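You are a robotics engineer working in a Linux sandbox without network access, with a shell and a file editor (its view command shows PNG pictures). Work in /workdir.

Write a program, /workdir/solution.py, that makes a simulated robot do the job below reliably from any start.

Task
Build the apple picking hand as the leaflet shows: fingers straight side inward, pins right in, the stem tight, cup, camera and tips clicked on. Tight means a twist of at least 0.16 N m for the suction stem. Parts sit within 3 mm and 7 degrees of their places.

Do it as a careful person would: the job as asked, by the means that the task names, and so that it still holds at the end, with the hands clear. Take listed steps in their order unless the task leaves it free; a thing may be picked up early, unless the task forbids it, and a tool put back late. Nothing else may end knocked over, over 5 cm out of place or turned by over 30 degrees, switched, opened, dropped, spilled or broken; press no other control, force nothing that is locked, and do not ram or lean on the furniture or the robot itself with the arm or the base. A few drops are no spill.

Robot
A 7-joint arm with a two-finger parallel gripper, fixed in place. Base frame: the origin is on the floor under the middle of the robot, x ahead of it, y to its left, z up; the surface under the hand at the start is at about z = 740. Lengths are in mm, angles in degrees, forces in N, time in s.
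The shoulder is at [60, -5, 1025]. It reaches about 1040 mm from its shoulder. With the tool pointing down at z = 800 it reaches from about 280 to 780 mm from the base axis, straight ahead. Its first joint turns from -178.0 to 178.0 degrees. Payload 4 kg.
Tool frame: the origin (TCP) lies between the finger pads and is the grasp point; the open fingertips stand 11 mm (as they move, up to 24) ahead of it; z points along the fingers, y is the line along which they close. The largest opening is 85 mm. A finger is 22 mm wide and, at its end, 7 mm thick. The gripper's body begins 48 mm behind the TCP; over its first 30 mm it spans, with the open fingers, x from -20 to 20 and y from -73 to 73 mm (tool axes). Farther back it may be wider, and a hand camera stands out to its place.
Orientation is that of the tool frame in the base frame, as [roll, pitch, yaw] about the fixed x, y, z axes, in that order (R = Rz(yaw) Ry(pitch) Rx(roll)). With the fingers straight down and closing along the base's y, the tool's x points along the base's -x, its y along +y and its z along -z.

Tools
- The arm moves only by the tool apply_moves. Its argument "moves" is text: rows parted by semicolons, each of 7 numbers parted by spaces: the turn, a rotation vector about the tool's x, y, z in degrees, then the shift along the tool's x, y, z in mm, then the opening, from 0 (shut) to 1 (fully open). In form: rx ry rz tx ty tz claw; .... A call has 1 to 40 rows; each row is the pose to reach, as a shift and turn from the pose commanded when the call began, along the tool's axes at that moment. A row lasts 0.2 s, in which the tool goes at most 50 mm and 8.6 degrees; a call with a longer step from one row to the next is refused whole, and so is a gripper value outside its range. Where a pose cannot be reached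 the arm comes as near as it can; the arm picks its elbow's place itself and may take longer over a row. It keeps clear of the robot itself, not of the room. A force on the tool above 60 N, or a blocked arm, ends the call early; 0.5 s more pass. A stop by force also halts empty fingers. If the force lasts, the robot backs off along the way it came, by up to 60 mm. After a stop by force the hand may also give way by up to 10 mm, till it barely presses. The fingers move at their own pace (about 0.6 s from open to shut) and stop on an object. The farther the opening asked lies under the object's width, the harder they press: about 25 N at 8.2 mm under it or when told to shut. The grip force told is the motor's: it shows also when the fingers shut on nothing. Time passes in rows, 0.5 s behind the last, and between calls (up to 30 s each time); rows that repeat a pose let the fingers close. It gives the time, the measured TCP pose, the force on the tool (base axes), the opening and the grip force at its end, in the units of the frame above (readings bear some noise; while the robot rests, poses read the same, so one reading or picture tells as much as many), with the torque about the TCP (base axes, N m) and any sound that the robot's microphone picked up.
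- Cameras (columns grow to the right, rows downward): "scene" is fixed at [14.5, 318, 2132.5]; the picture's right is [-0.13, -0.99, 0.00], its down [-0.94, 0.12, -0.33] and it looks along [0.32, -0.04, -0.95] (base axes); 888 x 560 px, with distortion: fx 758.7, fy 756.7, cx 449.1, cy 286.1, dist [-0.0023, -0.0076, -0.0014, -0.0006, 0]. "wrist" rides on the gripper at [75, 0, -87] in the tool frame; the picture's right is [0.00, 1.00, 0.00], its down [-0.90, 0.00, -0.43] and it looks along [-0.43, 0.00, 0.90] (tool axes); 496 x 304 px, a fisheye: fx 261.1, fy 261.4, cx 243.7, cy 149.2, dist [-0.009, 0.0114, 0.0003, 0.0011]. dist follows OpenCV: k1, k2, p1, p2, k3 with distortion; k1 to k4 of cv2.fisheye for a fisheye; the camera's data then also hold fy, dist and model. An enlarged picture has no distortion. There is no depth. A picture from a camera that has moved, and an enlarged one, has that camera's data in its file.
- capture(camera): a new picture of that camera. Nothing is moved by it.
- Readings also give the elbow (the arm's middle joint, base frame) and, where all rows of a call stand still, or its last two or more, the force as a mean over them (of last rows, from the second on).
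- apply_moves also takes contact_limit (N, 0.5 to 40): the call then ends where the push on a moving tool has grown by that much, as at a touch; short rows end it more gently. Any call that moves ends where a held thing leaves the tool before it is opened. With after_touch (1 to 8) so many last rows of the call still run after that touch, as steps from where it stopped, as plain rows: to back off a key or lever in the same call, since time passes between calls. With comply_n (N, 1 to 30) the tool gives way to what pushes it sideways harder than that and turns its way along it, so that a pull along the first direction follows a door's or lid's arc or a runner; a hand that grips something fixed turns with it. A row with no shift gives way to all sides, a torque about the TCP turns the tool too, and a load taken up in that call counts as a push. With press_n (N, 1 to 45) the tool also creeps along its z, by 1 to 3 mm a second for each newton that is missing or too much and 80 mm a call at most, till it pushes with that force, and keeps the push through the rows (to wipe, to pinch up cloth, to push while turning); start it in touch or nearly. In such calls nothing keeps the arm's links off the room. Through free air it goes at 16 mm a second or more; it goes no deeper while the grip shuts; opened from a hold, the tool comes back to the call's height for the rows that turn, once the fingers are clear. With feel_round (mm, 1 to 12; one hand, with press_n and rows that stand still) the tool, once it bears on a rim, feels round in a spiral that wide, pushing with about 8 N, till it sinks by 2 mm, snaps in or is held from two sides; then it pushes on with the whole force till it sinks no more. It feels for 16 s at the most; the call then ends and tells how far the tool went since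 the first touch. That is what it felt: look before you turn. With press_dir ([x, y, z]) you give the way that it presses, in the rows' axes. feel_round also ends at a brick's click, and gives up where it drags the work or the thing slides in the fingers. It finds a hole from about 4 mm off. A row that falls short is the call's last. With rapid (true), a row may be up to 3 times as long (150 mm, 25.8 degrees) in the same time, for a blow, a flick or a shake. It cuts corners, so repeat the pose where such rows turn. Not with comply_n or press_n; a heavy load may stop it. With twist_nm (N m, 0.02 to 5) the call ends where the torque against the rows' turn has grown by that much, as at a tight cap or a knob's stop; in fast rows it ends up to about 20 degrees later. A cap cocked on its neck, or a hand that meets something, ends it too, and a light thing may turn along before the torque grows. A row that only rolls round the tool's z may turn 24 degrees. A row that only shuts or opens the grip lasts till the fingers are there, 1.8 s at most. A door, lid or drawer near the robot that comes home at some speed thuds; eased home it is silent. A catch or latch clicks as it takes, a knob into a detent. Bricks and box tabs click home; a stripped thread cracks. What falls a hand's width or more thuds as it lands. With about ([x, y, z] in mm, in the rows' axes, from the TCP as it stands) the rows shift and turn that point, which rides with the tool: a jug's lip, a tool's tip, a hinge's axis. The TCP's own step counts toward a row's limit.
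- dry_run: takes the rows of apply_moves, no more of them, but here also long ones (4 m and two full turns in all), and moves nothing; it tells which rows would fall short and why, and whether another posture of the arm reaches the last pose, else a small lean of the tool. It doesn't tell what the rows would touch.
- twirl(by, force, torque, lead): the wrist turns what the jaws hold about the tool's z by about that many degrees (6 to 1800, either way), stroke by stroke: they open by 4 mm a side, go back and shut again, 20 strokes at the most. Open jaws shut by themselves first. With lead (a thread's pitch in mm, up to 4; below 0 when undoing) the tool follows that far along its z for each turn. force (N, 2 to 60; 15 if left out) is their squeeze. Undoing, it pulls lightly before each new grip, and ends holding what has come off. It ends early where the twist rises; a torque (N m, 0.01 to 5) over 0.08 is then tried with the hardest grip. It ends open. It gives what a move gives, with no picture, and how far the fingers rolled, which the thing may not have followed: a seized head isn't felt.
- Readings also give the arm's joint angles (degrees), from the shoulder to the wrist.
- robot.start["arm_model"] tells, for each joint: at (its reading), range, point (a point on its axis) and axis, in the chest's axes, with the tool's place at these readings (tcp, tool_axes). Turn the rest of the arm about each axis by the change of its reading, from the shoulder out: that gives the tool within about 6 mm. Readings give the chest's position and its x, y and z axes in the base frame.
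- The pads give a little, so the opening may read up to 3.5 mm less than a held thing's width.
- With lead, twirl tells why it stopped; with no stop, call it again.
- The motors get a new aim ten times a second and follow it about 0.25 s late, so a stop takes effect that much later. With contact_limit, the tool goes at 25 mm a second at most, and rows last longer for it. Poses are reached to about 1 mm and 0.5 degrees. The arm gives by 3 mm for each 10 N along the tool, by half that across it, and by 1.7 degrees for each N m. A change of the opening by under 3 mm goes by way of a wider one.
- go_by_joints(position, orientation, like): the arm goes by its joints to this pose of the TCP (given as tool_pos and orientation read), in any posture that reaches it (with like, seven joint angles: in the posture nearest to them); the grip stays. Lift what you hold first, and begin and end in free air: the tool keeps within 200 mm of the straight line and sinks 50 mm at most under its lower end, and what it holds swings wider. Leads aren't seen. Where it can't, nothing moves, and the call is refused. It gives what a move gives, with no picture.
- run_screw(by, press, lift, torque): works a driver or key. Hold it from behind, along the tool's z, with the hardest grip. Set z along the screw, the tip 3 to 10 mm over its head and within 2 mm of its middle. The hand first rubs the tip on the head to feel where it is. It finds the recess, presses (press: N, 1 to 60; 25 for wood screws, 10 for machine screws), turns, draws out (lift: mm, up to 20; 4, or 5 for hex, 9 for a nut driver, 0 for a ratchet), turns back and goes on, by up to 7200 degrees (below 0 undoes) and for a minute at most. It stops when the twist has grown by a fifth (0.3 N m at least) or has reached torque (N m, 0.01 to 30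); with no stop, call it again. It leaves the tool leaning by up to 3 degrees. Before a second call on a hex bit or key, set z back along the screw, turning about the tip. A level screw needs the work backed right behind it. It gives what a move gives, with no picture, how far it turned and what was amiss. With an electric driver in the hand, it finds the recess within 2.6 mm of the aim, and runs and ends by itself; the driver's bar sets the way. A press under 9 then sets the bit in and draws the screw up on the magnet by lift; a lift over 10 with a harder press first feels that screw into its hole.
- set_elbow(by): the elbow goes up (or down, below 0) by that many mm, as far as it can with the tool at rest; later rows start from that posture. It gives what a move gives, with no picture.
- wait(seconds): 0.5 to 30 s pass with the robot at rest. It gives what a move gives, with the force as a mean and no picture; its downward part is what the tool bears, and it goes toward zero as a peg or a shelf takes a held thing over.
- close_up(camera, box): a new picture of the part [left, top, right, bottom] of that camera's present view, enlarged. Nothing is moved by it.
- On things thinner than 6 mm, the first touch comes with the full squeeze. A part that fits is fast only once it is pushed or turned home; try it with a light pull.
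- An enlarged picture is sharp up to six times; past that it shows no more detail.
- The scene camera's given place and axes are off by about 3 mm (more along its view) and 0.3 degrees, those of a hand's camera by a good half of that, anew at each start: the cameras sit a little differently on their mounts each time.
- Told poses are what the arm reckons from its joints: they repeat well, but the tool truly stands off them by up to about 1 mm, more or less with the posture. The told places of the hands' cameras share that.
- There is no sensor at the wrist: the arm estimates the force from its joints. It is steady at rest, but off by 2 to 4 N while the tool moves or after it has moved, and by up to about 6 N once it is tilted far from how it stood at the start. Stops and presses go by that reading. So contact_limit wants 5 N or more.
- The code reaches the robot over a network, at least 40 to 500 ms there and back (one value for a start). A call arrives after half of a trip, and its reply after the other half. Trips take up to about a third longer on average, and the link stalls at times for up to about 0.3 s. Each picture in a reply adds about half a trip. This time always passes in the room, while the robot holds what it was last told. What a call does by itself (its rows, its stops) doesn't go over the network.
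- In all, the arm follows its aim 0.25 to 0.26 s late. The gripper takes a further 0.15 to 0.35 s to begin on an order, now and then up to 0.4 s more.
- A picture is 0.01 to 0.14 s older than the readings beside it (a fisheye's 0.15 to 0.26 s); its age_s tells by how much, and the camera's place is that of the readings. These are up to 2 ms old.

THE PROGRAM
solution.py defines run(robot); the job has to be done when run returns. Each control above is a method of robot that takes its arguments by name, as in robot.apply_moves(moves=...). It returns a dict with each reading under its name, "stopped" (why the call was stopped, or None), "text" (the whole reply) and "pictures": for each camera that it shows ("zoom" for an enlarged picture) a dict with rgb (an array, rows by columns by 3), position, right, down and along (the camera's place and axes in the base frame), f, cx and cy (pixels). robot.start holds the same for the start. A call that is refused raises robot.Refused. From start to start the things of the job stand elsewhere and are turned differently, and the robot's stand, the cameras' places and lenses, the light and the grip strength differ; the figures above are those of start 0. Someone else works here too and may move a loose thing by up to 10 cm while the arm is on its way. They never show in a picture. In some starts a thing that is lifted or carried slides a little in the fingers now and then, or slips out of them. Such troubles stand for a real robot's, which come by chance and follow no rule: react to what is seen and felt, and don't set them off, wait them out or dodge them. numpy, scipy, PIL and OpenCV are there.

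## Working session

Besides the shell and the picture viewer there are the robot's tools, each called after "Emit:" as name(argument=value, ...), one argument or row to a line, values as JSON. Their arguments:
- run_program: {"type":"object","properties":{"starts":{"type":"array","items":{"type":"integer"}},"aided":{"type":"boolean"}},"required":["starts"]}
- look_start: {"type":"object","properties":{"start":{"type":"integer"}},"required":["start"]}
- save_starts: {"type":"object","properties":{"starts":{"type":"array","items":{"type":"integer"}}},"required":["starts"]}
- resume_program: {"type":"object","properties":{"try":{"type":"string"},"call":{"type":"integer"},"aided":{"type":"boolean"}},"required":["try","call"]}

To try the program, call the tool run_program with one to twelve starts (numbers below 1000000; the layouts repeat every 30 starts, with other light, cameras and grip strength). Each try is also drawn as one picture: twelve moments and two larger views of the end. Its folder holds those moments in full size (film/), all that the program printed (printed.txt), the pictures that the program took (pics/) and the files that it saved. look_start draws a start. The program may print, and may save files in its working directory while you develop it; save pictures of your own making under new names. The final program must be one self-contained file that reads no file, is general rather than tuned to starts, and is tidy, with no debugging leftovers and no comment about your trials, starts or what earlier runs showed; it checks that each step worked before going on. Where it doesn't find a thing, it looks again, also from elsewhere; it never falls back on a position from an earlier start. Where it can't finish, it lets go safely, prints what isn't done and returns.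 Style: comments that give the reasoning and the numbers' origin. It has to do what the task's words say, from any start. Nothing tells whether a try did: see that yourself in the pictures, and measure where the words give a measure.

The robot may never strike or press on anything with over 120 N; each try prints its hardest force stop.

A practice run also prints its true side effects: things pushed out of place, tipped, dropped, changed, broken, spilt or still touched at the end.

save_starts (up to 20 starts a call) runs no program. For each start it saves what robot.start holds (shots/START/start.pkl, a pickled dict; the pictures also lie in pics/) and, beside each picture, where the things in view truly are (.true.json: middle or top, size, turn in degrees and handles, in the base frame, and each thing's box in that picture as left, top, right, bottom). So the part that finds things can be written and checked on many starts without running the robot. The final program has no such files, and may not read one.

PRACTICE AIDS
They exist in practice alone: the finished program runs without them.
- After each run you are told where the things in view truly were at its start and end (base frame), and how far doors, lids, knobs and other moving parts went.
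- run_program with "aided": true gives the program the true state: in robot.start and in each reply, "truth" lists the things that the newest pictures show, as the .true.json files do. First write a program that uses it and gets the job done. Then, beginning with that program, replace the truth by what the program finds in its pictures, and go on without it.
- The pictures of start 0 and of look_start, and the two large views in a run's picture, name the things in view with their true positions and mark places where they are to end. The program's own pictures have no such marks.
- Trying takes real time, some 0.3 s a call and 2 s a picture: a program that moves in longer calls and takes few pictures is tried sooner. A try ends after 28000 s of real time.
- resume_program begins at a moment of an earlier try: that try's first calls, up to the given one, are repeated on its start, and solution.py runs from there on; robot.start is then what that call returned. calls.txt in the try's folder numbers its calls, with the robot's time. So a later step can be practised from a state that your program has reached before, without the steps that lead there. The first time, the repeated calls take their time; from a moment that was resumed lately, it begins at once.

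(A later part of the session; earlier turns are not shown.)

```bash
cd /workdir; sed -n 1901,2320p solution.py
```

```text
                part = near[0]
        else:
            self.fumbles += 1
            raise Trouble(f'the looks at the {kind.name} do not agree')
        if arm.opening != visit.opening:
            arm.grip(visit.opening)
        arm.go(ready)
        self.fumbles += 1
        part.doubt()
        with self.venture(visit.opening):
            arm.go(visit.tool, step=5, contact_limit=TOUCH + 2)
            closing, racked = arm.pose, part.host is not None and part.host.kind is PIN_RACK
            if racked:
                self.draw_pin(part, visit)
            self.close_on(kind, grasp)
        # The pads centre the part between them and square it up; along them it stays as it stood.
        slip = (inverse(closing) @ visit.tool)[:3, 3] * (1, 0, 1)
        self.kind, self.grasp, self.fumbles = kind, grasp._replace(hold=shift(slip) @ grasp.hold), 0
        self.world.things.remove(part)
        if part.host is None:
            self.world.vacated.append(part.middle)
        for offset in () if racked else visit.exit:
            arm.go(shift(offset) @ closing, step=6)

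    def close_on(self, kind, grasp):
        self.arm.grip(0)
        if not -4 < self.arm.width - grasp.width < 3:       # the pads give by up to 3.5 mm
            raise Trouble(f'the jaws did not close on the {kind.name}')

    def slide_rack(self, rack, plan):
        """Shift the pin rack. It is eased off the table by a mere millimetre, so a slip does no harm."""
        arm, (post, grasp, visit, goal), before = self.arm, plan, rack.pose
        arm.grip(visit.opening)
        self.travel(visit.tool @ shift(-STAND_OFF * Z))
        self.look()
        if rack not in self.world.things or max(apart(before, rack.pose)) > 4:
            raise Trouble('the pin rack is no longer where it was')
        with self.venture(visit.opening):
            arm.go(rack.pose @ inverse(before) @ visit.tool, step=5, contact_limit=TOUCH + 2)
            self.close_on(POST, grasp)
        closing, self.rack_home = arm.pose, before if self.rack_home is None else self.rack_home
        arm.follow([shift(Z) @ pose @ inverse(grasp.hold) for pose in between(post.pose, goal.pose, 4, 3)],
                   contact_limit=2 * TOUCH)
        for thing in self.world.things:
            if rack in (thing, thing.host):
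                thing.pose = shift(-Z) @ arm.pose @ inverse(closing) @ thing.pose
        self.let_go(visit.opening)

    def return_rack(self):
        """Slide the empty pin rack back, or as far back as the hand now gets, and see that it is there."""
        self.hover(self.world.one(PIN_RACK).middle)
        self.look()
        rack = self.world.one(PIN_RACK)
        goals = [pose for pose in between(self.rack_home, rack.pose, 5) if sum(apart(pose, rack.pose)) > 10]
        plan = next(filter(None, (self.planner.slide(rack, goal) for goal in goals)), None)
        if plan:
            return self.slide_rack(rack, plan)
        if goals:
            print(f'The pin rack stays {apart(self.rack_home, rack.pose)[0]:.0f} mm from where it stood.')
        self.rack_home = None

    def rake(self, part):
        """Draw a part that the jaws can't get round toward the open, with the shut fingers' ends."""
        arm, self.fumbles = self.arm, 0
        part.doubt()
        tool, way = self.planner.rake(part)
        arm.grip(0)
        self.travel(tool @ shift(-STAND_OFF * Z))
        arm.follow(between(arm.aim, tool, 4), contact_limit=TOUCH)
        bearing = shift(-RAKE_DEPTH * Z) @ arm.press(-Z, TOUCH)
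        # It goes slowly, lest a round part roll off.
        arm.follow([bearing] + between(bearing, shift(way) @ bearing, 2), contact_limit=2 * TOUCH)
        arm.go(arm.aim @ shift(-STAND_OFF * Z), step=10)
        self.wary = True

    def draw_pin(self, pin, visit):
        """Draw a pin out of its post.

        The rack is so light that any rub drags it along; it then cocks on the pin and locks.
        So the pin is levelled, which gives it 0.5 mm of play all round. Until only its point is
        in, it is held with a mere 4 N, which lets it yield as much again.
        """
        arm, rack, closing = self.arm, pin.host, self.arm.pose
        way_out = -rack.pose[:3, 0] * np.linalg.norm(visit.exit[0])
        inside = np.clip(PIN.depth - (inverse(rack.pose @ rack.kind.slots[0]) @ pin.pose)[2, 3], 5, PIN.depth)
        level = turn_about(place(pin.pose, inside / 2 * Z), turn_onto(pin.pose[:3, 2], way_out)) @ closing
        level = shift(Z * self.pin_lifts[0]) @ level
        arm.pinch(PIN.grips[0][1])
        with self.venture():
            arm.move([level] + between(level, shift((inside - 4) * unit(way_out)) @ level, 3))
            arm.opening = 0
            arm.go(shift(way_out) @ level, step=3)
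            moved = self.world.refine(arm.hand_view(WIDE), rack, [], reach=36, yaws=range(-8, 9, 2))
            dragged = (moved.pose @ inverse(rack.pose) @ pin.pose - pin.pose)[:3, 3]
            if moved.score > LIKELY and (way_out - dragged) @ unit(way_out) < inside - 2:
                self.pin_lifts.rotate(-1)
                raise Trouble('the pin took its rack along')

    def check_grip(self):
        if self.grasp and self.arm.width < self.grasp.width - 7:
            self.arm.grip(self.grasp.width + 8)
            self.grasp = None
            raise Trouble(f'the {self.kind.name} slipped out of the fingers')

    def fit_held(self, view, hold):
        """(merit, part) for a part that was taken by this hold: it can slide along the pads and turn between them."""
        kind, tool = self.kind, self.arm.pose
        taken, pads = Body(kind.shape, tool @ hold), tool @ shift(Z * (fingertip(self.grasp.width) - 8))
        others = [thing for thing in self.world.things if thing.seat is not None]

        def fitted(pose, play, start=None):
            return Body(kind.shape, view.fit(Body(kind.shape, pose), others, play, pads, start, swell=2))

        def merit(body):
            """From 0 to 2. Of two fits that look alike, the one with less slip is the likelier."""
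            length, angle = apart(pads, body.pose @ inverse(taken.pose) @ pads)
            return sum(view.match(body, others, kind.hue, way) for way in (None, tool[:3, 0])) - (length + angle) / 70

        # A freer fit may wander along the line of sight unnoticed, so it bears a handicap.
        part, play = fitted(taken.pose, (0.4, 0.3, 0.3, 0.7, 1.5, 0.7)), (2, 0.3, 3, 1.5, 15, 0.7)
        handicaps = {part: 0}
        if view.match(part, others, kind.hue, tool[:3, 0]) < 0.8:
            for angle, reach in itertools.product(range(-30, 31, 3), (1.6, 14)):
                # A tapered part may lie flat on either pad, which leans it by 2 degrees.
                poses = [pads @ turn((lean, angle, 0)) @ inverse(pads) @ taken.pose for lean in (0, -2, 2)]
                start = view.sweep(kind.shape, poses, grid(reach, 0.8, tool[:3, 0], tool[:3, 2]), others, kind.hue)
                handicaps[fitted(taken.pose, play, start)] = 0.08
                handicaps[fitted(start, play)] = 0.1 if self.wary else 0.28
        return max(((merit(body) - handicaps[body], body) for body in handicaps), key=lambda pair: pair[0])

    def sight_held(self, view):
        """Measure how the part sits in the jaws."""
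        hold = self.grasp.hold
        merit, part = self.fit_held(view, hold)
        # A finger that is held by its flanks was last seen edge on. The wrong way round does worse by about 0.2.
        if self.kind is FINGER and abs(hold[1, 1]) > 0.5 and merit < 1.7:
            rival, reverse = self.fit_held(view, hold @ HALF_TURN)
            part = reverse if rival > merit + 0.1 else part
        self.grasp = self.grasp._replace(hold=inverse(self.arm.pose) @ part.pose)
        return part

    # ---- putting it in ----

    def sight_fingers(self, view):
        """A finger can lean by a degree or two in its socket."""
        for seat in FINGER.seats:
            finger = self.world.seated(seat)
            if finger and len(view.edges(finger, self.world.besides(finger)).points) > 100:
                finger.pose = view.fit(finger, self.world.besides(finger), (0.2, 0.2, 0.1, 0.7, 0.7, 0.7),
                                       finger.pose @ shift(10 * Z), swell=2)

    def line_up(self):
        """Bring the held part before its berth, judging both by the same picture."""
        visit = self.planner.put(self.kind, self.grasp, self.goal)
        back = 60 if self.kind is FINGER else 10        # any lower, and the cup would hide a finger's foot
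        for _ in range(4):
            hold, tool = self.grasp.hold, visit.tool
            self.travel(within_reach(shift(visit.exit[-1] + back * unit(visit.exit[-1])) @ tool))
            self.check_grip()
            view = self.arm.hand_view(WIDE if self.kind is PIN else NEAR)
            view.screens.append(self.sight_held(view))
            self.world.sight_palm(view)
            if self.kind is TIP:
                self.sight_fingers(view)
            visit = self.planner.put(self.kind, self.grasp, self.goal)
            length, angle = apart(tool, visit.tool)
            if length < 8 and angle < 3 and apart(hold, self.grasp.hold)[0] < 1.5:
                break
        self.travel(shift(visit.exit[-1]) @ visit.tool)
        return visit

    def insert(self, visit):
        """Slide the held part into its seat or slot. True if it clicks, or is in by the arm's pose."""
        arm, kind, axis = self.arm, self.kind, unit(visit.exit[0])
        depth = kind.depth if visit.berth.seat is not None else visit.berth.host.kind.depth
        # The stem goes no farther than the start of its thread.
        home = shift(axis * (6 if kind is STEM else 0)) @ visit.tool
        arm.go(shift(axis * (depth + 2)) @ visit.tool, step=4, contact_limit=TOUCH + 2)
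        arm.sounds.clear()
        arm.follow(between(arm.aim, home, 2.5), contact_limit=TOUCH)
        self.check_grip()
        # A part that is held by its very end would spring out under the full force; a shove can follow.
        force = 5 if kind is STEM or visit.berth.seat is None else PRESS if self.grasp.cost < 3 else TOUCH
        off = (arm.press(-axis, force) - home)[:3, 3]
        slack = 7 if kind is FINGER else 4      # seen end on, a finger's slide in the jaws is told only to 4 mm
        if off @ axis > slack - 1 and not self.clicked():
            off = (arm.press(-axis, max(force, 9), feel_round=3) - home)[:3, 3]
        # Feeling round, it may also sink down beside its seat.
        return self.clicked() or (off @ axis < slack and np.linalg.norm(np.cross(off, axis)) < 6)

    def clicked(self):
        """Whether the present part's catch was heard to take, and not to pop open again."""
        heard = ' '.join(self.arm.sounds)
        return max(heard.rfind('snap'), heard.rfind('click')) > heard.rfind('pop')

    def let_go(self, opening):
        self.arm.grip(opening)
        self.grasp = None
        self.arm.go(self.arm.aim @ shift(-STAND_OFF * Z), step=12)

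    def put(self):
        """Put the held part into a seat, or else down where it can be taken better."""
        arm, kind = self.arm, self.kind
        visit = self.line_up()
        berth = visit.berth
        with self.venture():
            if berth.host is None:
                for offset in reversed(visit.exit[:-1]):
                    arm.go(shift(offset) @ visit.tool, step=6)
                if arm.follow(between(arm.aim, visit.tool, 3), contact_limit=TOUCH):
                    arm.follow([arm.pose])
            elif not self.insert(visit):
                raise Trouble(f'the {kind.name} did not go in')
        self.let_go(visit.opening)
        part = Thing(kind, berth.pose, berth.pose[2, 3] - self.world.table, berth.host)
        part.seat, part.score = berth.seat, 1.0
        if berth.host is None:      # once let go on the table, it may have tipped or rolled
            part.height -= part.heights.min() - self.world.table
            part.doubt()
        self.world.things.append(part)

    # ---- making sure ----

    def vantages(self, part):
        """Tool poses from which to look at a seated part, each from a new side, the best first.

        A good one shows its outer end, and from enough to the side to tell how far out that is.
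        Of a finger, it has to show which way round it is.
        """
        world, here, axis = self.world, self.arm.pose, part.pose[:3, 2]
        end = place(part.pose, ring(4, part.shape.corners[:, 2].max() - 3, sides=8))
        tools = [within_reach(upright_tool(end.mean(axis=0) + 30 * axis + Z * up, roll))
                 for up in (40, 90, 140) for roll in range(-135, 136, 45)]
        tools = [here] + [tool for tool in tools
                          if self.planner.clear(hand_bodies(tool, self.arm.width), world.things, 10)]

        def eye(tool):
            return (tool @ self.arm.mount)[:3, 3]

        def cost(tool):
            hidden = np.any([other.hides(end, eye(tool), grow=0) for other in world.besides(part)], axis=0)
            return 2 * hidden.mean() + (angle_between(eye(tool) - end[0], axis) < 16) + sum(apart(here, tool)) / 500

        tools = [tool for tool in tools if part.kind is not FINGER or shows_bulge(part, eye(tool))]
        while tools:
            best = min(tools, key=cost)
            yield best
            tools = [tool for tool in tools if np.linalg.norm((eye(tool) - eye(best))[:2]) > 50]

    def inspect(self, part):
        """Measure a part at its seat. Gives how far it stands proud, and how far it leans."""
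        kind, others = part.kind, self.world.besides(part)
        aside = 1.5 if kind in (FILTER, TIP) else 0.15      # its play across the seat
        play = (aside, aside, 5, 1.5, 1.5, 1.5)
        for tool in itertools.islice(self.vantages(part), 3):
            if tool is not self.arm.pose:
                self.travel(tool)
            view = self.arm.hand_view(NEAR)
            self.world.sight_palm(view)
            home = self.planner.seat_pose(kind, part.seat)
            across, abreast, axis = home[:3, :3].T
            fits, ways = [], [home, home @ HALF_TURN] if kind is FINGER else [home]
            for way, outs in itertools.product(ways, (np.arange(-1, 2, 0.7), np.arange(2, kind.depth + 1, 0.7))):
                start = view.sweep(kind.shape, [shift(axis * out) @ way for out in outs],
                                   grid(1.6, 0.4, across, abreast), others, kind.hue)
                fits.append(view.fit(Body(kind.shape, way), others, play, way, start, swell=2))
            scores = [np.mean([view.match(Body(kind.shape, pose), others, hue) for hue in (None, kind.hue)])
                      for pose in fits]
            if max(scores) > 0.45:
                part.pose = fits[np.argmax(scores)]
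                if part.pose[:3, 0] @ across < 0:
                    part.unseat(self.world.table)
                    raise Trouble(f'the {kind.name} stands the wrong way round')
                return (part.pose - home)[:3, 3] @ axis, angle_between(part.pose[:3, 2], axis)
        self.world.things.remove(part)
        raise Trouble(f'the {kind.name} is not on its seat')

    def reach_for(self, part, grasps):
        """Bring the hand to its stand-off at a seated part, for the first of these grasps that has room."""
        berth = self.planner.berth_of(part)
        for margin, grasp in itertools.product(MARGINS, grasps):
            visit = self.planner.visit(part.kind, grasp, self.planner.options(part.kind, grasp, [berth]),
                                       self.world.besides(part), margin)
            if visit:
                self.arm.grip(visit.opening if grasp.width else 0)
                self.travel(visit.tool @ shift(-STAND_OFF * Z))
                self.arm.go(visit.tool, step=5, contact_limit=TOUCH + 2)
                return visit
        raise Trouble(f'the hand has no room at the {part.kind.name}')

    def shove(self, part, proud):
        """Push a part home with the shut fingers: their ends for most, their side for a pin.

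        Plain rows keep the hand on its line; with press_n it gives way sideways, and the part keels over.
        """
        top, axis, end = part.shape.corners[:, 2].max() + 4, part.pose[:3, 2], fingertip(0)
        if part.kind is PIN:
            holds = [frame(Y, side * X, (-side * (11 + top), 0, end - 7)) for side in (1, -1)]
        else:       # far out the hand has to lean, and pushes with the pads' rounded corner
            holds = [shift((6 * np.sign(lean), 0, end - 5)) @ turn(lean * Y) @ frame(way, -Z, (0, 0, 5 + top))
                     for lean in (0, 20, -20) for way in (Y, X)]
        self.reach_for(part, [Grasp(hold, 0, 0) for hold in holds])
        # The hand sets out 4 mm off the part, and the arm and the fingers give by up to 11 mm.
        self.arm.follow(between(self.arm.aim, shift(-axis * (proud + 15)) @ self.arm.aim, 1.5), contact_limit=SHOVE)
        self.arm.go(shift(20 * axis) @ self.arm.aim, step=6)
        self.arm.go(self.arm.aim @ shift(-STAND_OFF * Z))
        self.arm.grip(40)

    def screw(self, stem, way):
        """Turn the stem down (way 1) until the twist reaches TIGHT, or off again (-1). True if it is tight."""
        arm = self.arm
        seat = self.planner.seat_pose(STEM, stem.seat)
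        stem.pose = shift(Z * (stem.pose - seat)[2, 3]) @ seat
        visit = self.reach_for(stem, grasps_of(STEM)[:1])
        arm.grip(0)
        arm.press(-Z, 5)
        for _ in range(2):      # the thread has four turns
            stopped = arm.call('twirl', by=1080 * way, force=15, torque=TIGHT if way > 0 else 2 * TIGHT,
                               lead=PITCH * way)['stopped']
            if stopped:
                break
        arm.aim, arm.opening = arm.pose, arm.width
        self.let_go(visit.opening)
        return way > 0 and bool(stopped) and 'torque' in stopped

    def secure(self, part):
        """Check that a part is home, and see to it if it isn't."""
        kind, tight = part.kind, False
        plain = kind in (FILTER, FINGER, PIN)       # these neither click nor screw
        for last in (False, False, True):
            proud, lean = self.inspect(part)
            fast = tight if kind is STEM else self.clicked()
            # A picture from above tells a finger's height only to 4 mm; its pin is the better gauge.
            allowed = 4.5 if kind is FINGER else 2.8 if fast or (last and plain) else HOME
            # A click may go unheard, so after two shoves the picture alone has to tell.
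            if (fast or plain or (last and kind is not STEM)) and lean < ASKEW and proud < allowed:
                part.pose, part.checked = part.pose @ shift(-proud * Z), True
                self.wary = self.arm.knocked = False
                self.arm.sounds.clear()
                return
            if last:
                break
            if kind is STEM:
                tight = self.screw(part, 1)
            else:
                with contextlib.suppress(Trouble):
                    self.shove(part, proud)
        if kind is PIN:
            raise Failure(f'a pin sticks {proud:.1f} mm short of home')
        if kind is STEM:
            self.screw(part, -1)
            self.world.things.remove(part)
        part.unseat(self.world.table)
        raise Trouble(f'the {kind.name} stands {proud:.1f} mm proud and leans by {lean:.0f} degrees')

    def fit_all(self, kind):
        """Fill the seats of this kind, always taking the step that the state of things calls for."""
        misses, troubles = 0, collections.Counter()
        for _ in range(20 + 15 * len(kind.seats)):      # three steps a part if all goes well
            unchecked = [part for part in self.world.things if part.seat is not None and not part.checked]
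            try:
                self.check_grip()
                if self.grasp:
                    self.goal = None if misses > 2 else self.goal       # a new grasp may do better
                    misses += 1
                    self.put()
                elif unchecked:
                    self.secure(unchecked[0])
                elif self.planner.free_seats(kind):
                    part, misses = self.locate(kind), 0
                    if part.seat is None:
                        self.take(part)
                elif self.rack_home is not None:
                    self.return_rack()
                else:
                    return
            except Trouble as trouble:
                troubles[str(trouble)] += 1
                if troubles[str(trouble)] > 8:
                    raise Failure(trouble) from None
                print(f'Trying again, since {trouble}.')
                self.wary = True
        raise Failure(f'the {kind.name} could not be fitted')

    def build(self):
        self.survey()
        for kind in PARTS:
            self.fit_all(kind)
            self.done.append(kind)

    def withdraw(self):
        """Put down what is still in the hand, and take the hand clear."""
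        with contextlib.suppress(Trouble):
            self.check_grip()
            if self.grasp:
                self.goal = None
                self.put()
        with contextlib.suppress(Trouble):
            if self.grasp:      # with no better place, it is set on whatever is under it
                down = shift(Z * (self.world.table + 20 - self.arm.pose[2, 3])) @ self.arm.aim
                self.arm.follow(between(self.arm.aim, down, 5), contact_limit=TOUCH)
                self.let_go(self.grasp.width + 8)
            self.hover(self.arm.pose[:3, 3], 280)


def run(robot):
    builder = Builder(robot)
    try:
        builder.build()
        print('The hand is built.')
    except (Trouble, Failure) as reason:
        left = ', '.join(kind.name for kind in PARTS if kind not in builder.done)
        print(f'Gave up, since {reason}. Not done: {left}.')
    builder.withdraw()
```

Emit:
run_program(
  starts=[200,201,202,203,204,205,206,207,208,209,210,211],
)

```text
start 200: the program ran to its end; ended at 693 s after 302 calls; force stops 0; side effects: none; picture: runs/039_start200/film.png
truly, at the start (base frame, mm): picker finger middle [626.0, 341.0, 805.0], turned -90.0 degrees; locking pin middle [634.0, -44.0, 774.0], turned -75.0 degrees; picker finger middle [626.0, 291.0, 805.0], turned -90.0 degrees; locking pin middle [646.0, -93.0, 774.0], turned -75.0 degrees; picker finger middle [626.0, 241.0, 805.0], turned -90.0 degrees; locking pin middle [659.0, -141.0, 774.0], turned -75.0 degrees; air filter middle [677.0, 128.0, 753.0], turned -78.0 degrees; finger tip middle [483.0, 135.0, 752.0], turned -7.0 degrees; finger tip middle [513.0, 216.0, 752.0], turned 52.0 degrees; finger tip middle [448.0, 278.0, 752.0], turned -63.0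 degrees; suction stem middle [441.0, 76.0, 758.0], turned 172.0 degrees; suction cup middle [539.0, -137.0, 759.0], turned 47.0 degrees; camera module middle [738.0, 12.0, 757.0], turned -162.0 degrees; camera holder middle [600.0, -220.0, 752.0], turned -90.0 degrees; pin holder middle [642.0, -94.0, 762.0], turned -75.0 degrees
truly, at the end (base frame, mm): picker finger middle [627.0, 156.0, 845.0], turned 60.0 degrees; locking pin middle [547.0, 110.0, 802.0], turned -90.0 degrees; picker finger middle [547.0, 110.0, 845.0], turned -180.0 degrees; locking pin middle [627.0, 64.0, 802.0], turned 30.0 degrees; picker finger middle [626.0, 65.0, 845.0], turned -60.0 degrees; locking pin middle [626.0, 157.0, 802.0], turned 151.0 degrees; finger tip middle [623.0, 70.0, 899.0], turned -7.0 degrees; finger tip middle [554.0, 110.0, 899.0], turned 51.0 degrees; finger tip middle [623.0, 150.0, 899.0], turned -63.0 degrees; suction stem middle [600.0, 110.0, 835.0], turned -179.0 degrees; suction cup middle [600.0, 110.0, 861.0], turned 77.0 degrees; camera module middle [645.0, 111.0, 811.0], turned -90.0 degrees; finger holder middle [626.0, 298.0, 754.0], turned -90.0 degrees; pin holder middle [641.0, -92.0, 762.0], turned -75.0 degrees; leaflet middle [891.0, 154.0, 873.0], turned -88.0 degrees; camera holder middle [600.0, -220.0, 752.0], turned -90.0 degrees
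The hand is built.

start 201: the program ran to its end; ended at 669 s after 301 calls; force stops 0; side effects: none; picture: runs/039_start201/film.png
truly, at the start (base frame, mm): picker finger middle [638.0, 482.0, 805.0], turned -94.0 degrees; locking pin middle [585.0, 131.0, 774.0], turned -60.0 degrees; picker finger middle [634.0, 432.0, 805.0], turned -94.0 degrees; locking pin middle [610.0, 88.0, 774.0], turned -60.0 degrees; picker finger middle [631.0, 382.0, 805.0], turned -94.0 degrees; locking pin middle [635.0, 44.0, 774.0], turned -60.0 degrees; air filter middle [373.0, -92.0, 753.0], turned -26.0 degrees; finger tip middle [534.0, 435.0, 752.0], turned 46.0 degrees; finger tip middle [462.0, 471.0, 752.0], turned -141.0 degrees; finger tip middle [407.0, 454.0, 752.0], turned -122.0 degrees; suction stem middle [425.0, 99.0, 758.0], turned -37.0 degrees; suction cup middle [451.0, -22.0, 759.0], turned 90.0 degrees; camera module middle [572.0, -85.0, 757.0], turned -94.0 degrees; camera holder middle [533.0, -88.0, 752.0], turned -106.0 degrees; pin holder middle [605.0, 85.0, 762.0], turned -60.0 degrees
truly, at the end (base frame, mm): picker finger middle [576.0, 306.0, 845.0], turned 60.0 degrees; locking pin middle [497.0, 260.0, 802.0], turned -90.0 degrees; picker finger middle [497.0, 260.0, 845.0], turned -180.0 degrees; picker finger middle [576.0, 215.0, 845.0], turned -60.0 degrees; locking pin middle [576.0, 306.0, 802.0], turned 151.0 degrees; finger tip middle [573.0, 220.0, 899.0], turned 45.0 degrees; finger tip middle [573.0, 300.0, 899.0], turned -141.0 degrees; finger tip middle [504.0, 260.0, 899.0], turned -121.0 degrees; suction stem middle [550.0, 260.0, 835.0], turned -15.0 degrees; suction cup middle [550.0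, 260.0, 861.0], turned 90.0 degrees; camera module middle [595.0, 261.0, 811.0], turned -90.0 degrees; pin holder middle [604.0, 86.0, 762.0], turned -60.0 degrees; leaflet middle [812.0, 319.0, 873.0], turned -81.0 degrees; finger holder middle [635.0, 439.0, 754.0], turned -94.0 degrees; camera holder middle [533.0, -88.0, 752.0], turned -106.0 degrees
The hand is built.

start 202: the program ran to its end; ended at 656 s after 312 calls; force stops 0; side effects: none; picture: runs/039_start202/film.png
truly, at the start (base frame, mm): picker finger middle [537.0, 457.0, 805.0], turned -67.0 degrees; locking pin middle [613.0, 2.0, 774.0], turned -77.0 degrees; picker finger middle [556.0, 411.0, 805.0], turned -67.0 degrees; locking pin middle [624.0, -47.0, 774.0], turned -77.0 degrees; picker finger middle [575.0, 365.0, 805.0], turned -67.0 degrees; locking pin middle [635.0, -96.0, 774.0], turned -77.0 degrees; air filter middle [471.0, 40.0, 753.0], turned -58.0 degrees; finger tip middle [642.0, 212.0, 752.0], turned 156.0 degrees; finger tip middle [478.0, 213.0, 752.0], turned -119.0 degrees; finger tip middle [373.0, 367.0, 752.0], turned -84.0 degrees; suction stem middle [476.0, 120.0, 758.0], turned 103.0 degrees; suction cup middle [464.0, -20.0, 759.0], turned -13.0 degrees; camera module middle [518.0, -125.0, 757.0], turned -170.0 degrees; finger holder middle [553.0, 417.0, 754.0], turned -67.0 degrees
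truly, at the end (base frame, mm): picker finger middle [576.0, 206.0, 845.0], turned 60.0 degrees; locking pin middle [497.0, 160.0, 802.0], turned -90.0 degrees; picker finger middle [498.0, 160.0, 845.0], turned -180.0 degrees; locking pin middle [576.0, 114.0, 802.0], turned 29.0 degrees; picker finger middle [576.0, 115.0, 845.0], turned -60.0 degrees; locking pin middle [576.0, 206.0, 802.0], turned 151.0 degrees; finger tip middle [573.0, 120.0, 899.0], turned 156.0 degrees; finger tip middle [504.0, 160.0, 899.0], turned -149.0 degrees; finger tip middle [573.0, 200.0, 899.0], turned -114.0 degrees; suction stem middle [550.0, 160.0, 835.0], turned 115.0 degrees; suction cup middle [550.0, 160.0, 861.0], turned 2.0 degrees; camera module middle [595.0, 161.0, 811.0], turned -90.0 degrees; leaflet middle [794.0, 219.0, 873.0], turned -87.0 degrees; pin holder middle [617.0, -48.0, 762.0], turned -78.0 degrees; camera holder middle [550.0, -170.0, 752.0], turned -90.0 degrees; finger holder middle [553.0, 417.0, 754.0], turned -67.0 degrees
The hand is built.

start 203: the program ran to its end; ended at 826 s after 369 calls; force stops 0; side effects: none; picture: runs/039_start203/film.png
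truly, at the start (base frame, mm): picker finger middle [806.0, -206.0, 805.0], turned -127.0 degrees; locking pin middle [608.0, -449.0, 774.0], turned -156.0 degrees; picker finger middle [775.0, -246.0, 805.0], turned -127.0 degrees; locking pin middle [562.0, -469.0, 774.0], turned -156.0 degrees; picker finger middle [745.0, -286.0, 805.0], turned -127.0 degrees; locking pin middle [517.0, -489.0, 774.0], turned -156.0 degrees; air filter middle [621.0, -192.0, 753.0], turned -140.0 degrees; finger tip middle [512.0, -196.0, 752.0], turned -120.0 degrees; finger tip middle [664.0, -262.0, 752.0], turned -129.0 degrees; finger tip middle [583.0, -109.0, 752.0], turned -73.0 degrees; suction stem middle [477.0, -347.0, 758.0], turned 97.0 degrees; suction cup middle [459.0, -589.0, 759.0], turned 134.0 degrees; camera module middle [284.0, -532.0, 757.0], turned -22.0 degrees
truly, at the end (base frame, mm): picker finger middle [536.0, -309.0, 845.0], turned 135.0 degrees; locking pin middle [625.0, -332.0, 802.0], turned 103.0 degrees; picker finger middle [624.0, -333.0, 845.0], turned 15.0 degrees; locking pin middle [559.0, -398.0, 802.0], turned -17.0 degrees; picker finger middle [559.0, -397.0, 845.0], turned -104.0 degrees; locking pin middle [535.0, -309.0, 802.0], turned -135.0 degrees; finger tip middle [540.0, -314.0, 899.0], turned -120.0 degrees; finger tip middle [617.0, -335.0, 899.0], turned -129.0 degrees; finger tip middle [561.0, -391.0, 899.0], turned -63.0 degrees; suction stem middle [573.0, -346.0, 835.0], turned 101.0 degrees; suction cup middle [573.0, -346.0, 861.0], turned 134.0 degrees; camera module middle [605.0, -378.0, 811.0], turned 45.0 degrees; leaflet middle [805.0, -478.0, 873.0], turned -131.0 degrees; pin holder middle [559.0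, -469.0, 762.0], turned -157.0 degrees; finger holder middle [779.0, -241.0, 754.0], turned -127.0 degrees
Trying again, since the arm stopped in row 7: the held thing left the tool.
Trying again, since the air filter slipped out of the fingers.
Trying again, since the finger tip is no longer where it was.
The hand is built.

start 204: the program ran to its end; ended at 737 s after 303 calls; force stops 0; side effects: none; picture: runs/039_start204/film.png
truly, at the start (base frame, mm): picker finger middle [602.0, 413.0, 805.0], turned -75.0 degrees; locking pin middle [648.0, 94.0, 774.0], turned -102.0 degrees; picker finger middle [615.0, 365.0, 805.0], turned -75.0 degrees; locking pin middle [638.0, 45.0, 774.0], turned -102.0 degrees; picker finger middle [628.0, 317.0, 805.0], turned -75.0 degrees; locking pin middle [628.0, -4.0, 774.0], turned -102.0 degrees; air filter middle [420.0, 226.0, 753.0], turned 171.0 degrees; finger tip middle [525.0, 347.0, 752.0], turned -137.0 degrees; finger tip middle [500.0, 429.0, 752.0], turned -19.0 degrees; finger tip middle [560.0, 535.0, 752.0], turned 9.0 degrees; suction stem middle [393.0, 140.0, 758.0], turned 35.0 degrees; suction cup middle [465.0, 80.0, 759.0], turned 8.0 degrees; camera module middle [736.0, -53.0, 757.0], turned -179.0 degrees; pin holder middle [633.0, 46.0, 762.0], turned -102.0 degrees
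truly, at the end (base frame, mm): picker finger middle [626.0, 256.0, 845.0], turned 60.0 degrees; locking pin middle [626.0, 256.0, 802.0], turned 150.0 degrees; picker finger middle [547.0, 210.0, 845.0], turned -180.0 degrees; locking pin middle [626.0, 164.0, 802.0], turned 29.0 degrees; picker finger middle [626.0, 165.0, 845.0], turned -60.0 degrees; locking pin middle [547.0, 210.0, 802.0], turned -90.0 degrees; finger tip middle [623.0, 170.0, 899.0], turned -136.0 degrees; finger tip middle [623.0, 250.0, 899.0], turned -19.0 degrees; finger tip middle [554.0, 210.0, 899.0], turned 9.0 degrees; suction stem middle [600.0, 210.0, 835.0], turned 39.0 degrees; suction cup middle [600.0, 210.0, 861.0], turned 7.0 degrees; camera module middle [645.0, 211.0, 811.0], turned -90.0 degrees; finger holder middle [613.0, 371.0, 754.0], turned -75.0 degrees; pin holder middle [633.0, 45.0, 762.0], turned -102.0 degrees; leaflet middle [831.0, 284.0, 873.0], turned -79.0 degrees; camera holder middle [600.0, -120.0, 752.0], turned -90.0 degrees
The hand is built.

start 205: the program ran to its end; ended at 706 s after 301 calls; force stops 0; side effects: none; picture: runs/039_start205/film.png
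truly, at the start (base frame, mm): picker finger middle [641.0, 399.0, 805.0], turned -84.0 degrees; locking pin middle [616.0, 16.0, 774.0], turned -86.0 degrees; picker finger middle [647.0, 350.0, 805.0], turned -84.0 degrees; locking pin middle [620.0, -34.0, 774.0], turned -86.0 degrees; picker finger middle [652.0, 300.0, 805.0], turned -84.0 degrees; locking pin middle [624.0, -84.0, 774.0], turned -86.0 degrees; air filter middle [451.0, 162.0, 753.0], turned 90.0 degrees; finger tip middle [673.0, 208.0, 752.0], turned 62.0 degrees; finger tip middle [504.0, 304.0, 752.0], turned 169.0 degrees; finger tip middle [536.0, 363.0, 752.0], turned 13.0 degrees; suction stem middle [460.0, 119.0, 758.0], turned -173.0 degrees; suction cup middle [474.0, -27.0, 759.0], turned 13.0 degrees; camera module middle [532.0, -235.0, 757.0], turned -5.0 degrees
truly, at the end (base frame, mm): picker finger middle [626.0, 156.0, 845.0], turned 60.0 degrees; locking pin middle [547.0, 110.0, 802.0], turned -90.0 degrees; picker finger middle [547.0, 110.0, 845.0], turned -180.0 degrees; locking pin middle [627.0, 64.0, 802.0], turned 30.0 degrees; picker finger middle [626.0, 65.0, 845.0], turned -60.0 degrees; locking pin middle [626.0, 157.0, 802.0], turned 150.0 degrees; finger tip middle [554.0, 110.0, 899.0], turned 62.0 degrees; finger tip middle [623.0, 71.0, 899.0], turned 168.0 degrees; finger tip middle [623.0, 150.0, 899.0], turned 13.0 degrees; suction stem middle [600.0, 110.0, 835.0], turned -170.0 degrees; suction cup middle [600.0, 110.0, 861.0], turned 13.0 degrees; camera module middle [645.0, 111.0, 811.0], turned 90.0 degrees; pin holder middle [615.0, -34.0, 762.0], turned -86.0 degrees; leaflet middle [840.0, 166.0, 873.0], turned -84.0 degrees; finger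 holder middle [646.0, 356.0, 754.0], turned -84.0 degrees; camera holder middle [600.0, -220.0, 752.0], turned -90.0 degrees
The hand is built.

start 206: the program ran to its end; ended at 724 s after 312 calls; force stops 0; side effects: none; picture: runs/039_start206/film.png
truly, at the start (base frame, mm): picker finger middle [644.0, 398.0, 805.0], turned -99.0 degrees; locking pin middle [599.0, 79.0, 774.0], turned -61.0 degrees; picker finger middle [635.0, 349.0, 805.0], turned -99.0 degrees; locking pin middle [623.0, 35.0, 774.0], turned -61.0 degrees; picker finger middle [627.0, 299.0, 805.0], turned -99.0 degrees; locking pin middle [648.0, -9.0, 774.0], turned -61.0 degrees; air filter middle [725.0, 299.0, 753.0], turned -156.0 degrees; finger tip middle [544.0, 303.0, 752.0], turned -96.0 degrees; finger tip middle [544.0, 369.0, 752.0], turned 67.0 degrees; finger tip middle [532.0, 542.0, 752.0], turned -103.0 degrees; suction stem middle [499.0, 193.0, 758.0], turned -28.0 degrees; suction cup middle [475.0, -47.0, 759.0], turned -16.0 degrees; camera module middle [657.0, -132.0, 757.0], turned 169.0 degrees; finger holder middle [636.0, 355.0, 754.0], turned -99.0 degrees
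truly, at the end (base frame, mm): picker finger middle [626.0, 256.0, 845.0], turned 61.0 degrees; locking pin middle [547.0, 211.0, 802.0], turned -90.0 degrees; picker finger middle [547.0, 210.0, 845.0], turned -180.0 degrees; locking pin middle [627.0, 164.0, 802.0], turned 30.0 degrees; picker finger middle [626.0, 165.0, 845.0], turned -60.0 degrees; locking pin middle [627.0, 256.0, 802.0], turned 151.0 degrees; finger tip middle [554.0, 210.0, 899.0], turned -97.0 degrees; finger tip middle [623.0, 250.0, 899.0], turned 69.0 degrees; finger tip middle [623.0, 170.0, 899.0], turned -104.0 degrees; suction stem middle [600.0, 210.0, 835.0], turned -23.0 degrees; suction cup middle [600.0, 210.0, 861.0], turned -17.0 degrees; camera module middle [645.0, 211.0, 811.0], turned -90.0 degrees; pin holder middle [619.0, 33.0, 762.0], turned -61.0 degrees; leaflet middle [848.0, 240.0, 873.0], turned -89.0 degrees; finger holder middle [636.0, 355.0, 754.0], turned -99.0 degrees; camera holder middle [600.0, -120.0, 752.0], turned -90.0 degrees
The hand is built.

start 207: the program ran to its end; ended at 749 s after 300 calls; force stops 0; side effects: none; picture: runs/039_start207/film.png
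truly, at the start (base frame, mm): picker finger middle [622.0, 432.0, 805.0], turned -92.0 degrees; locking pin middle [602.0, 67.0, 774.0], turned -87.0 degrees; picker finger middle [620.0, 382.0, 805.0], turned -92.0 degrees; locking pin middle [605.0, 17.0, 774.0], turned -87.0 degrees; picker finger middle [618.0, 332.0, 805.0], turned -92.0 degrees; locking pin middle [608.0, -33.0, 774.0], turned -87.0 degrees; air filter middle [709.0, -172.0, 753.0], turned 139.0 degrees; finger tip middle [605.0, 261.0, 752.0], turned 79.0 degrees; finger tip middle [355.0, 340.0, 752.0], turned 61.0 degrees; finger tip middle [382.0, 454.0, 752.0], turned 95.0 degrees; suction stem middle [348.0, 112.0, 758.0], turned -56.0 degrees; suction cup middle [404.0, -75.0, 759.0], turned -92.0 degrees; camera module middle [414.0, 133.0, 757.0], turned 125.0 degrees; camera holder middle [550.0, -170.0, 752.0], turned -90.0 degrees; pin holder middle [600.0, 17.0, 762.0], turned -87.0 degrees; leaflet middle [784.0, 87.0, 873.0], turned -86.0 degrees
truly, at the end (base frame, mm): picker finger middle [576.0, 206.0, 845.0], turned 60.0 degrees; locking pin middle [577.0, 114.0, 802.0], turned 28.0 degrees; picker finger middle [497.0, 160.0, 845.0], turned 180.0 degrees; locking pin middle [497.0, 161.0, 802.0], turned -90.0 degrees; picker finger middle [576.0, 115.0, 845.0], turned -60.0 degrees; locking pin middle [577.0, 206.0, 802.0], turned 151.0 degrees; finger tip middle [504.0, 160.0, 899.0], turned 79.0 degrees; finger tip middle [573.0, 200.0, 899.0], turned 61.0 degrees; finger tip middle [573.0, 120.0, 899.0], turned 96.0 degrees; suction stem middle [550.0, 160.0, 835.0], turned -47.0 degrees; suction cup middle [550.0, 160.0, 861.0], turned -93.0 degrees; camera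 module middle [595.0, 161.0, 811.0], turned 90.0 degrees; pin holder middle [600.0, 18.0, 762.0], turned -87.0 degrees; leaflet middle [784.0, 87.0, 873.0], turned -86.0 degrees; finger holder middle [621.0, 388.0, 754.0], turned -92.0 degrees; camera holder middle [550.0, -170.0, 752.0], turned -90.0 degrees
The hand is built.

start 208: the program ran to its end; ended at 800 s after 348 calls; force stops 0; side effects: none; picture: runs/039_start208/film.png
truly, at the start (base frame, mm): picker finger middle [656.0, 571.0, 805.0], turned -94.0 degrees; locking pin middle [739.0, 187.0, 774.0], turned -97.0 degrees; picker finger middle [653.0, 521.0, 805.0], turned -94.0 degrees; locking pin middle [733.0, 138.0, 774.0], turned -97.0 degrees; picker finger middle [650.0, 471.0, 805.0], turned -94.0 degrees; locking pin middle [727.0, 88.0, 774.0], turned -97.0 degrees; air filter middle [631.0, 404.0, 753.0], turned 84.0 degrees; finger tip middle [587.0, 181.0, 752.0], turned 130.0 degrees; finger tip middle [532.0, 272.0, 752.0], turned -53.0 degrees; finger tip middle [487.0, 462.0, 752.0], turned 169.0 degrees; suction stem middle [629.0, 64.0, 758.0], turned 13.0 degrees; suction cup middle [436.0, 72.0, 759.0], turned 107.0 degrees; camera module middle [700.0, -76.0, 757.0], turned 4.0 degrees; camera holder middle [650.0, -70.0, 752.0], turned -90.0 degrees
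truly, at the end (base frame, mm): picker finger middle [597.0, 260.0, 845.0], turned -180.0 degrees; locking pin middle [677.0, 306.0, 802.0], turned 151.0 degrees; picker finger middle [676.0, 215.0, 845.0], turned -60.0 degrees; locking pin middle [677.0, 214.0, 802.0], turned 28.0 degrees; picker finger middle [676.0, 306.0, 845.0], turned 60.0 degrees; locking pin middle [597.0, 261.0, 802.0], turned -90.0 degrees; finger tip middle [673.0, 300.0, 899.0], turned 132.0 degrees; finger tip middle [604.0, 260.0, 899.0], turned -50.0 degrees; finger tip middle [673.0, 220.0, 899.0], turned 170.0 degrees; suction stem middle [650.0, 260.0, 835.0], turned 40.0 degrees; suction cup middle [650.0, 260.0, 861.0], turned 107.0 degrees; camera module middle [695.0, 261.0, 811.0], turned 90.0 degrees; pin holder middle [728.0, 135.0, 762.0], turned -97.0 degrees; leaflet middle [913.0, 213.0, 873.0], turned -83.0 degrees; camera holder middle [650.0, -70.0, 752.0], turned -90.0 degrees; finger holder middle [653.0, 528.0, 754.0], turned -94.0 degrees
The hand is built.

start 209: the program ran to its end; ended at 693 s after 317 calls; force stops 0; side effects: none; picture: runs/039_start209/film.png
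truly, at the start (base frame, mm): picker finger middle [636.0, 324.0, 805.0], turned -68.0 degrees; locking pin middle [656.0, -30.0, 774.0], turned -82.0 degrees; picker finger middle [654.0, 277.0, 805.0], turned -68.0 degrees; locking pin middle [663.0, -79.0, 774.0], turned -82.0 degrees; picker finger middle [673.0, 231.0, 805.0], turned -68.0 degrees; locking pin middle [670.0, -129.0, 774.0], turned -82.0 degrees; air filter middle [380.0, 279.0, 753.0], turned -111.0 degrees; finger tip middle [458.0, 108.0, 752.0], turned -42.0 degrees; finger tip middle [425.0, 231.0, 752.0], turned -77.0 degrees; finger tip middle [581.0, 410.0, 752.0], turned -61.0 degrees; suction stem middle [477.0, 52.0, 758.0], turned 57.0 degrees; suction cup middle [417.0, -22.0, 759.0], turned -29.0 degrees; camera module middle [678.0, 76.0, 757.0], turned 131.0 degrees
truly, at the end (base frame, mm): picker finger middle [626.0, 156.0, 845.0], turned 60.0 degrees; locking pin middle [547.0, 110.0, 802.0], turned -90.0 degrees; picker finger middle [548.0, 110.0, 845.0], turned 180.0 degrees; locking pin middle [626.0, 64.0, 802.0], turned 30.0 degrees; picker finger middle [626.0, 65.0, 845.0], turned -60.0 degrees; locking pin middle [626.0, 156.0, 802.0], turned 151.0 degrees; finger tip middle [554.0, 110.0, 899.0], turned -42.0 degrees; finger tip middle [623.0, 150.0, 899.0], turned -76.0 degrees; finger tip middle [623.0, 70.0, 899.0], turned -62.0 degrees; suction stem middle [600.0, 110.0, 835.0], turned 65.0 degrees; suction cup middle [600.0, 110.0, 861.0], turned -30.0 degrees; camera module middle [645.0, 110.0, 811.0], turned 90.0 degrees; pin holder middle [658.0, -79.0, 762.0], turned -82.0 degrees; leaflet middle [885.0, 100.0, 873.0], turned -82.0 degrees; finger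 holder middle [652.0, 283.0, 754.0], turned -68.0 degrees; camera holder middle [600.0, -220.0, 752.0], turned -90.0 degrees
The hand is built.

start 210: the program ran to its end; ended at 697 s after 315 calls; force stops 0; side effects: none; picture: runs/039_start210/film.png
truly, at the start (base frame, mm): picker finger middle [519.0, 498.0, 805.0], turned -92.0 degrees; locking pin middle [586.0, 164.0, 774.0], turned -61.0 degrees; picker finger middle [517.0, 448.0, 805.0], turned -92.0 degrees; locking pin middle [610.0, 120.0, 774.0], turned -61.0 degrees; picker finger middle [515.0, 398.0, 805.0], turned -92.0 degrees; locking pin middle [634.0, 76.0, 774.0], turned -61.0 degrees; air filter middle [492.0, -91.0, 753.0], turned -81.0 degrees; finger tip middle [455.0, 357.0, 752.0], turned 74.0 degrees; finger tip middle [349.0, 472.0, 752.0], turned 50.0 degrees; finger tip middle [444.0, 593.0, 752.0], turned 154.0 degrees; suction stem middle [476.0, 182.0, 758.0], turned 55.0 degrees; suction cup middle [452.0, 13.0, 759.0], turned 34.0 degrees; camera module middle [615.0, -27.0, 757.0], turned 41.0 degrees
truly, at the end (base frame, mm): picker finger middle [576.0, 356.0, 845.0], turned 60.0 degrees; locking pin middle [497.0, 310.0, 802.0], turned -89.0 degrees; picker finger middle [497.0, 310.0, 845.0], turned -180.0 degrees; locking pin middle [577.0, 264.0, 802.0], turned 30.0 degrees; picker finger middle [576.0, 265.0, 845.0], turned -60.0 degrees; locking pin middle [577.0, 356.0, 802.0], turned 150.0 degrees; finger tip middle [573.0, 271.0, 899.0], turned 74.0 degrees; finger tip middle [573.0, 350.0, 899.0], turned 48.0 degrees; finger tip middle [504.0, 310.0, 899.0], turned 154.0 degrees; suction stem middle [550.0, 310.0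, 835.0], turned 55.0 degrees; suction cup middle [550.0, 310.0, 861.0], turned 34.0 degrees; camera module middle [595.0, 311.0, 811.0], turned 90.0 degrees; finger holder middle [518.0, 454.0, 754.0], turned -92.0 degrees; pin holder middle [606.0, 118.0, 762.0], turned -61.0 degrees; leaflet middle [794.0, 180.0, 873.0], turned -93.0 degrees; camera holder middle [550.0, -20.0, 752.0], turned -90.0 degrees
The hand is built.

start 211: the program ran to its end; ended at 852 s after 324 calls; force stops 0; side effects: none; picture: runs/039_start211/film.png
truly, at the start (base frame, mm): picker finger middle [745.0, 477.0, 805.0], turned -121.0 degrees; locking pin middle [708.0, 101.0, 774.0], turned -90.0 degrees; picker finger middle [720.0, 434.0, 805.0], turned -121.0 degrees; locking pin middle [708.0, 51.0, 774.0], turned -90.0 degrees; picker finger middle [694.0, 391.0, 805.0], turned -121.0 degrees; locking pin middle [708.0, 1.0, 774.0], turned -90.0 degrees; air filter middle [588.0, -69.0, 753.0], turned 170.0 degrees; finger tip middle [561.0, 213.0, 752.0], turned 62.0 degrees; finger tip middle [436.0, 259.0, 752.0], turned 105.0 degrees; finger tip middle [588.0, 458.0, 752.0], turned -95.0 degrees; suction stem middle [479.0, 128.0, 758.0], turned -105.0 degrees; suction cup middle [558.0, 65.0, 759.0], turned -101.0 degrees; camera module middle [767.0, 106.0, 757.0], turned -29.0 degrees
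truly, at the end (base frame, mm): picker finger middle [598.0, 210.0, 845.0], turned -180.0 degrees; locking pin middle [677.0, 256.0, 802.0], turned 151.0 degrees; picker finger middle [676.0, 165.0, 845.0], turned -60.0 degrees; locking pin middle [676.0, 164.0, 802.0], turned 29.0 degrees; picker finger middle [676.0, 256.0, 845.0], turned 61.0 degrees; locking pin middle [597.0, 210.0, 802.0], turned -90.0 degrees; finger tip middle [673.0, 250.0, 899.0], turned 63.0 degrees; finger tip middle [673.0, 171.0, 899.0], turned 106.0 degrees; finger tip middle [604.0, 211.0, 899.0], turned -126.0 degrees; suction stem middle [650.0, 210.0, 835.0], turned -99.0 degrees; suction cup middle [650.0, 210.0, 861.0], turned -101.0 degrees; camera module middle [695.0, 211.0, 811.0], turned -90.0 degrees; pin holder middle [702.0, 51.0, 762.0], turned -89.0 degrees; leaflet middle [914.0, 211.0, 873.0], turned -91.0 degrees; finger holder middle [723.0, 440.0, 754.0], turned -121.0 degrees; camera holder middle [650.0, -120.0, 752.0], turned -90.0 degrees
The hand is built.
```

```bash
cd /workdir/runs; ls 039_start203; grep -n -i "twirl" 039_start203/calls.txt | cut -c1-400; head -5 039_start203/calls.txt | cut -c1-300; ls 039_start203/pics | wc -l; ls 039_start203/film
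```

```text
calls.txt
film
film.png
pics
printed.txt
solution.py
69:69 180.3 s twirl
70:70 234.7 s twirl
1 1.1 s apply_moves
2 2.4 s go_by_joints
3 2.6 s close_up
4 3.2 s close_up
5 6.1 s close_up
160
00_0s.png
01_28s.png
02_53s.png
03_77s.png
04_99s.png
05_235s.png
06_278s.png
07_349s.png
08_437s.png
09_559s.png
10_694s.png
11_826s.png
```

View /workdir/runs/039_start203/film.png

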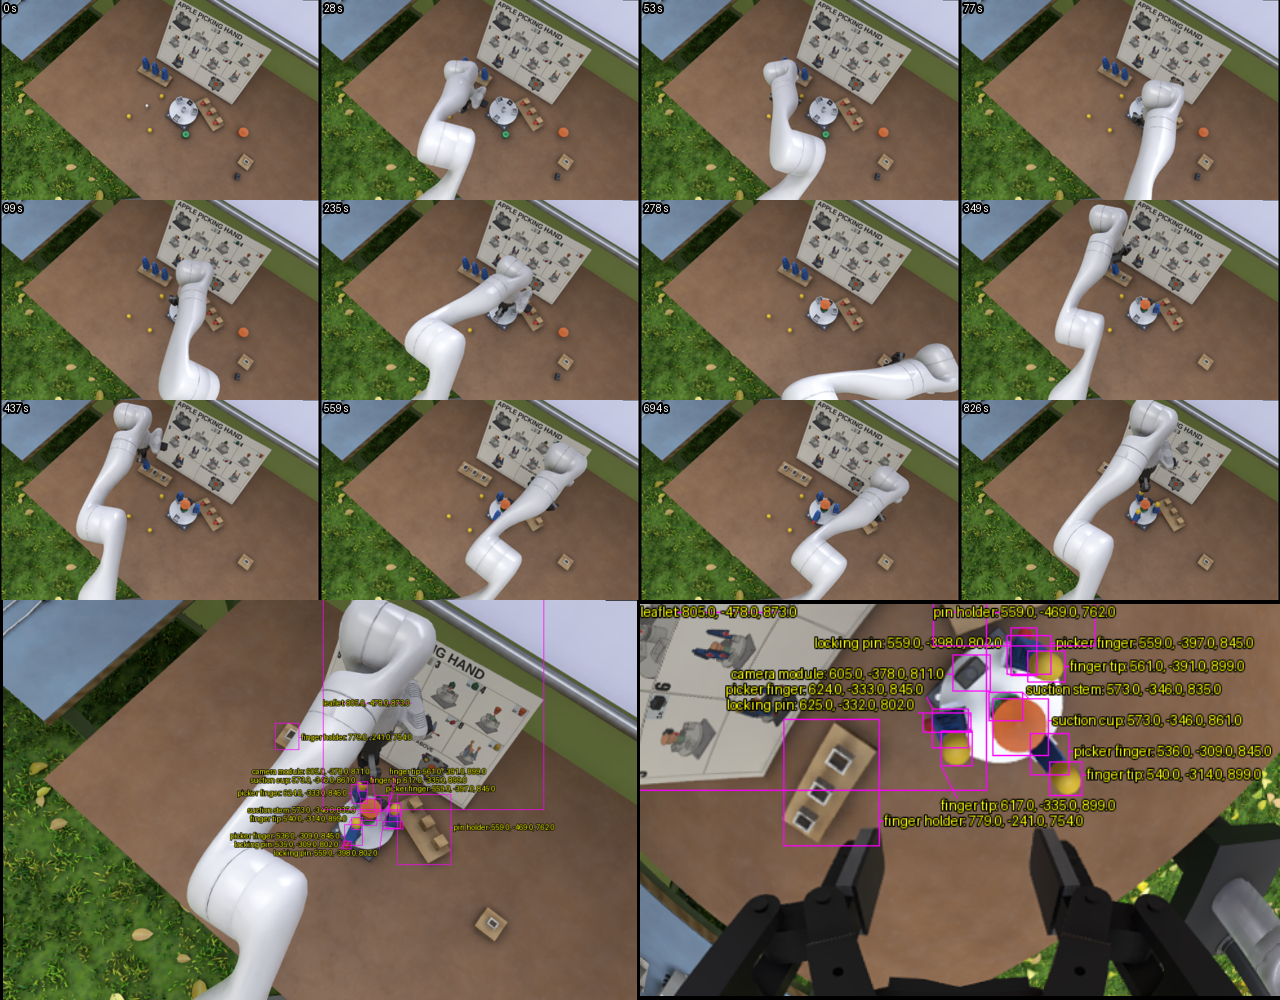

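```bash
cd /workdir/runs; ls 039_start203/pics | grep -v json | head -30 | tr '\n' ' '; echo; grep -n close_up 039_start203/calls.txt | head -24 | tr '\n' ';'; echo; ls 039_start201/pics | grep -v json | tail -32 | tr '\n' ' '; cat ../dev/mont.py
```

```text
000_scene.png 000_wrist.png 003_zoom.png 004_zoom.png 005_zoom.png 009_zoom.png 010_zoom.png 012_zoom.png 016_zoom.png 026_zoom.png 029_zoom.png 031_zoom.png 035_zoom.png 043_zoom.png 053_zoom.png 057_zoom.png 060_zoom.png 069_zoom.png 079_zoom.png 093_zoom.png 096_zoom.png 100_zoom.png 106_zoom.png 115_zoom.png 118_zoom.png 121_zoom.png 128_zoom.png 136_zoom.png 140_zoom.png 143_zoom.png 
3:3 2.6 s close_up;4:4 3.2 s close_up;5:5 6.1 s close_up;7:7 14.6 s close_up;8:8 15.0 s close_up;10:10 18.5 s close_up;13:13 23.0 s close_up;21:21 36.9 s close_up;23:23 39.5 s close_up;25:25 44.3 s close_up;28:28 48.7 s close_up;34:34 60.5 s close_up;42:42 72.7 s close_up;45:45 76.9 s close_up;48:48 81.9 s close_up;54:54 93.7 s close_up;62:62 105.6 s close_up;73:73 238.7 s close_up;76:76 243.4 s close_up;79:79 249.6 s close_up;85:85 262.0 s close_up;93:93 274.0 s close_up;95:95 277.7 s close_up;98:98 282.2 s close_up;
167_zoom.png 171_zoom.png 178_zoom.png 181_zoom.png 190_zoom.png 193_zoom.png 197_zoom.png 203_zoom.png 207_zoom.png 215_zoom.png 218_zoom.png 222_zoom.png 228_zoom.png 232_zoom.png 241_zoom.png 244_zoom.png 250_zoom.png 256_zoom.png 263_zoom.png 271_zoom.png 274_zoom.png 277_zoom.png 284_zoom.png 292_zoom.png 295_zoom.png 298_zoom.png 305_zoom.png 313_zoom.png 316_zoom.png 319_zoom.png 326_zoom.png 334_zoom.png import sys
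from PIL import Image, ImageDraw
def mont(files,out,cols=2,w=888):
    ims=[Image.open(f).convert('RGB') for f in files]
    h=max(int(w*i.size[1]/i.size[0]) for i in ims)
    W=Image.new('RGB',(cols*w,h*((len(ims)+cols-1)//cols)))
    for k,i in enumerate(ims):
        i=i.resize((w,int(w*i.size[1]/i.size[0])),Image.LANCZOS)
        ImageDraw.Draw(i).text((3,3),'/'.join(files[k].split('/')[-3:]),fill=(255,255,0))
        W.paste(i,(k%cols*w,k//cols*h))
    W.save(out)
if __name__=='__main__':
    mont(sys.argv[3:],'/workdir/pics/m.png',int(sys.argv[1]),int(sys.argv[2]))
```

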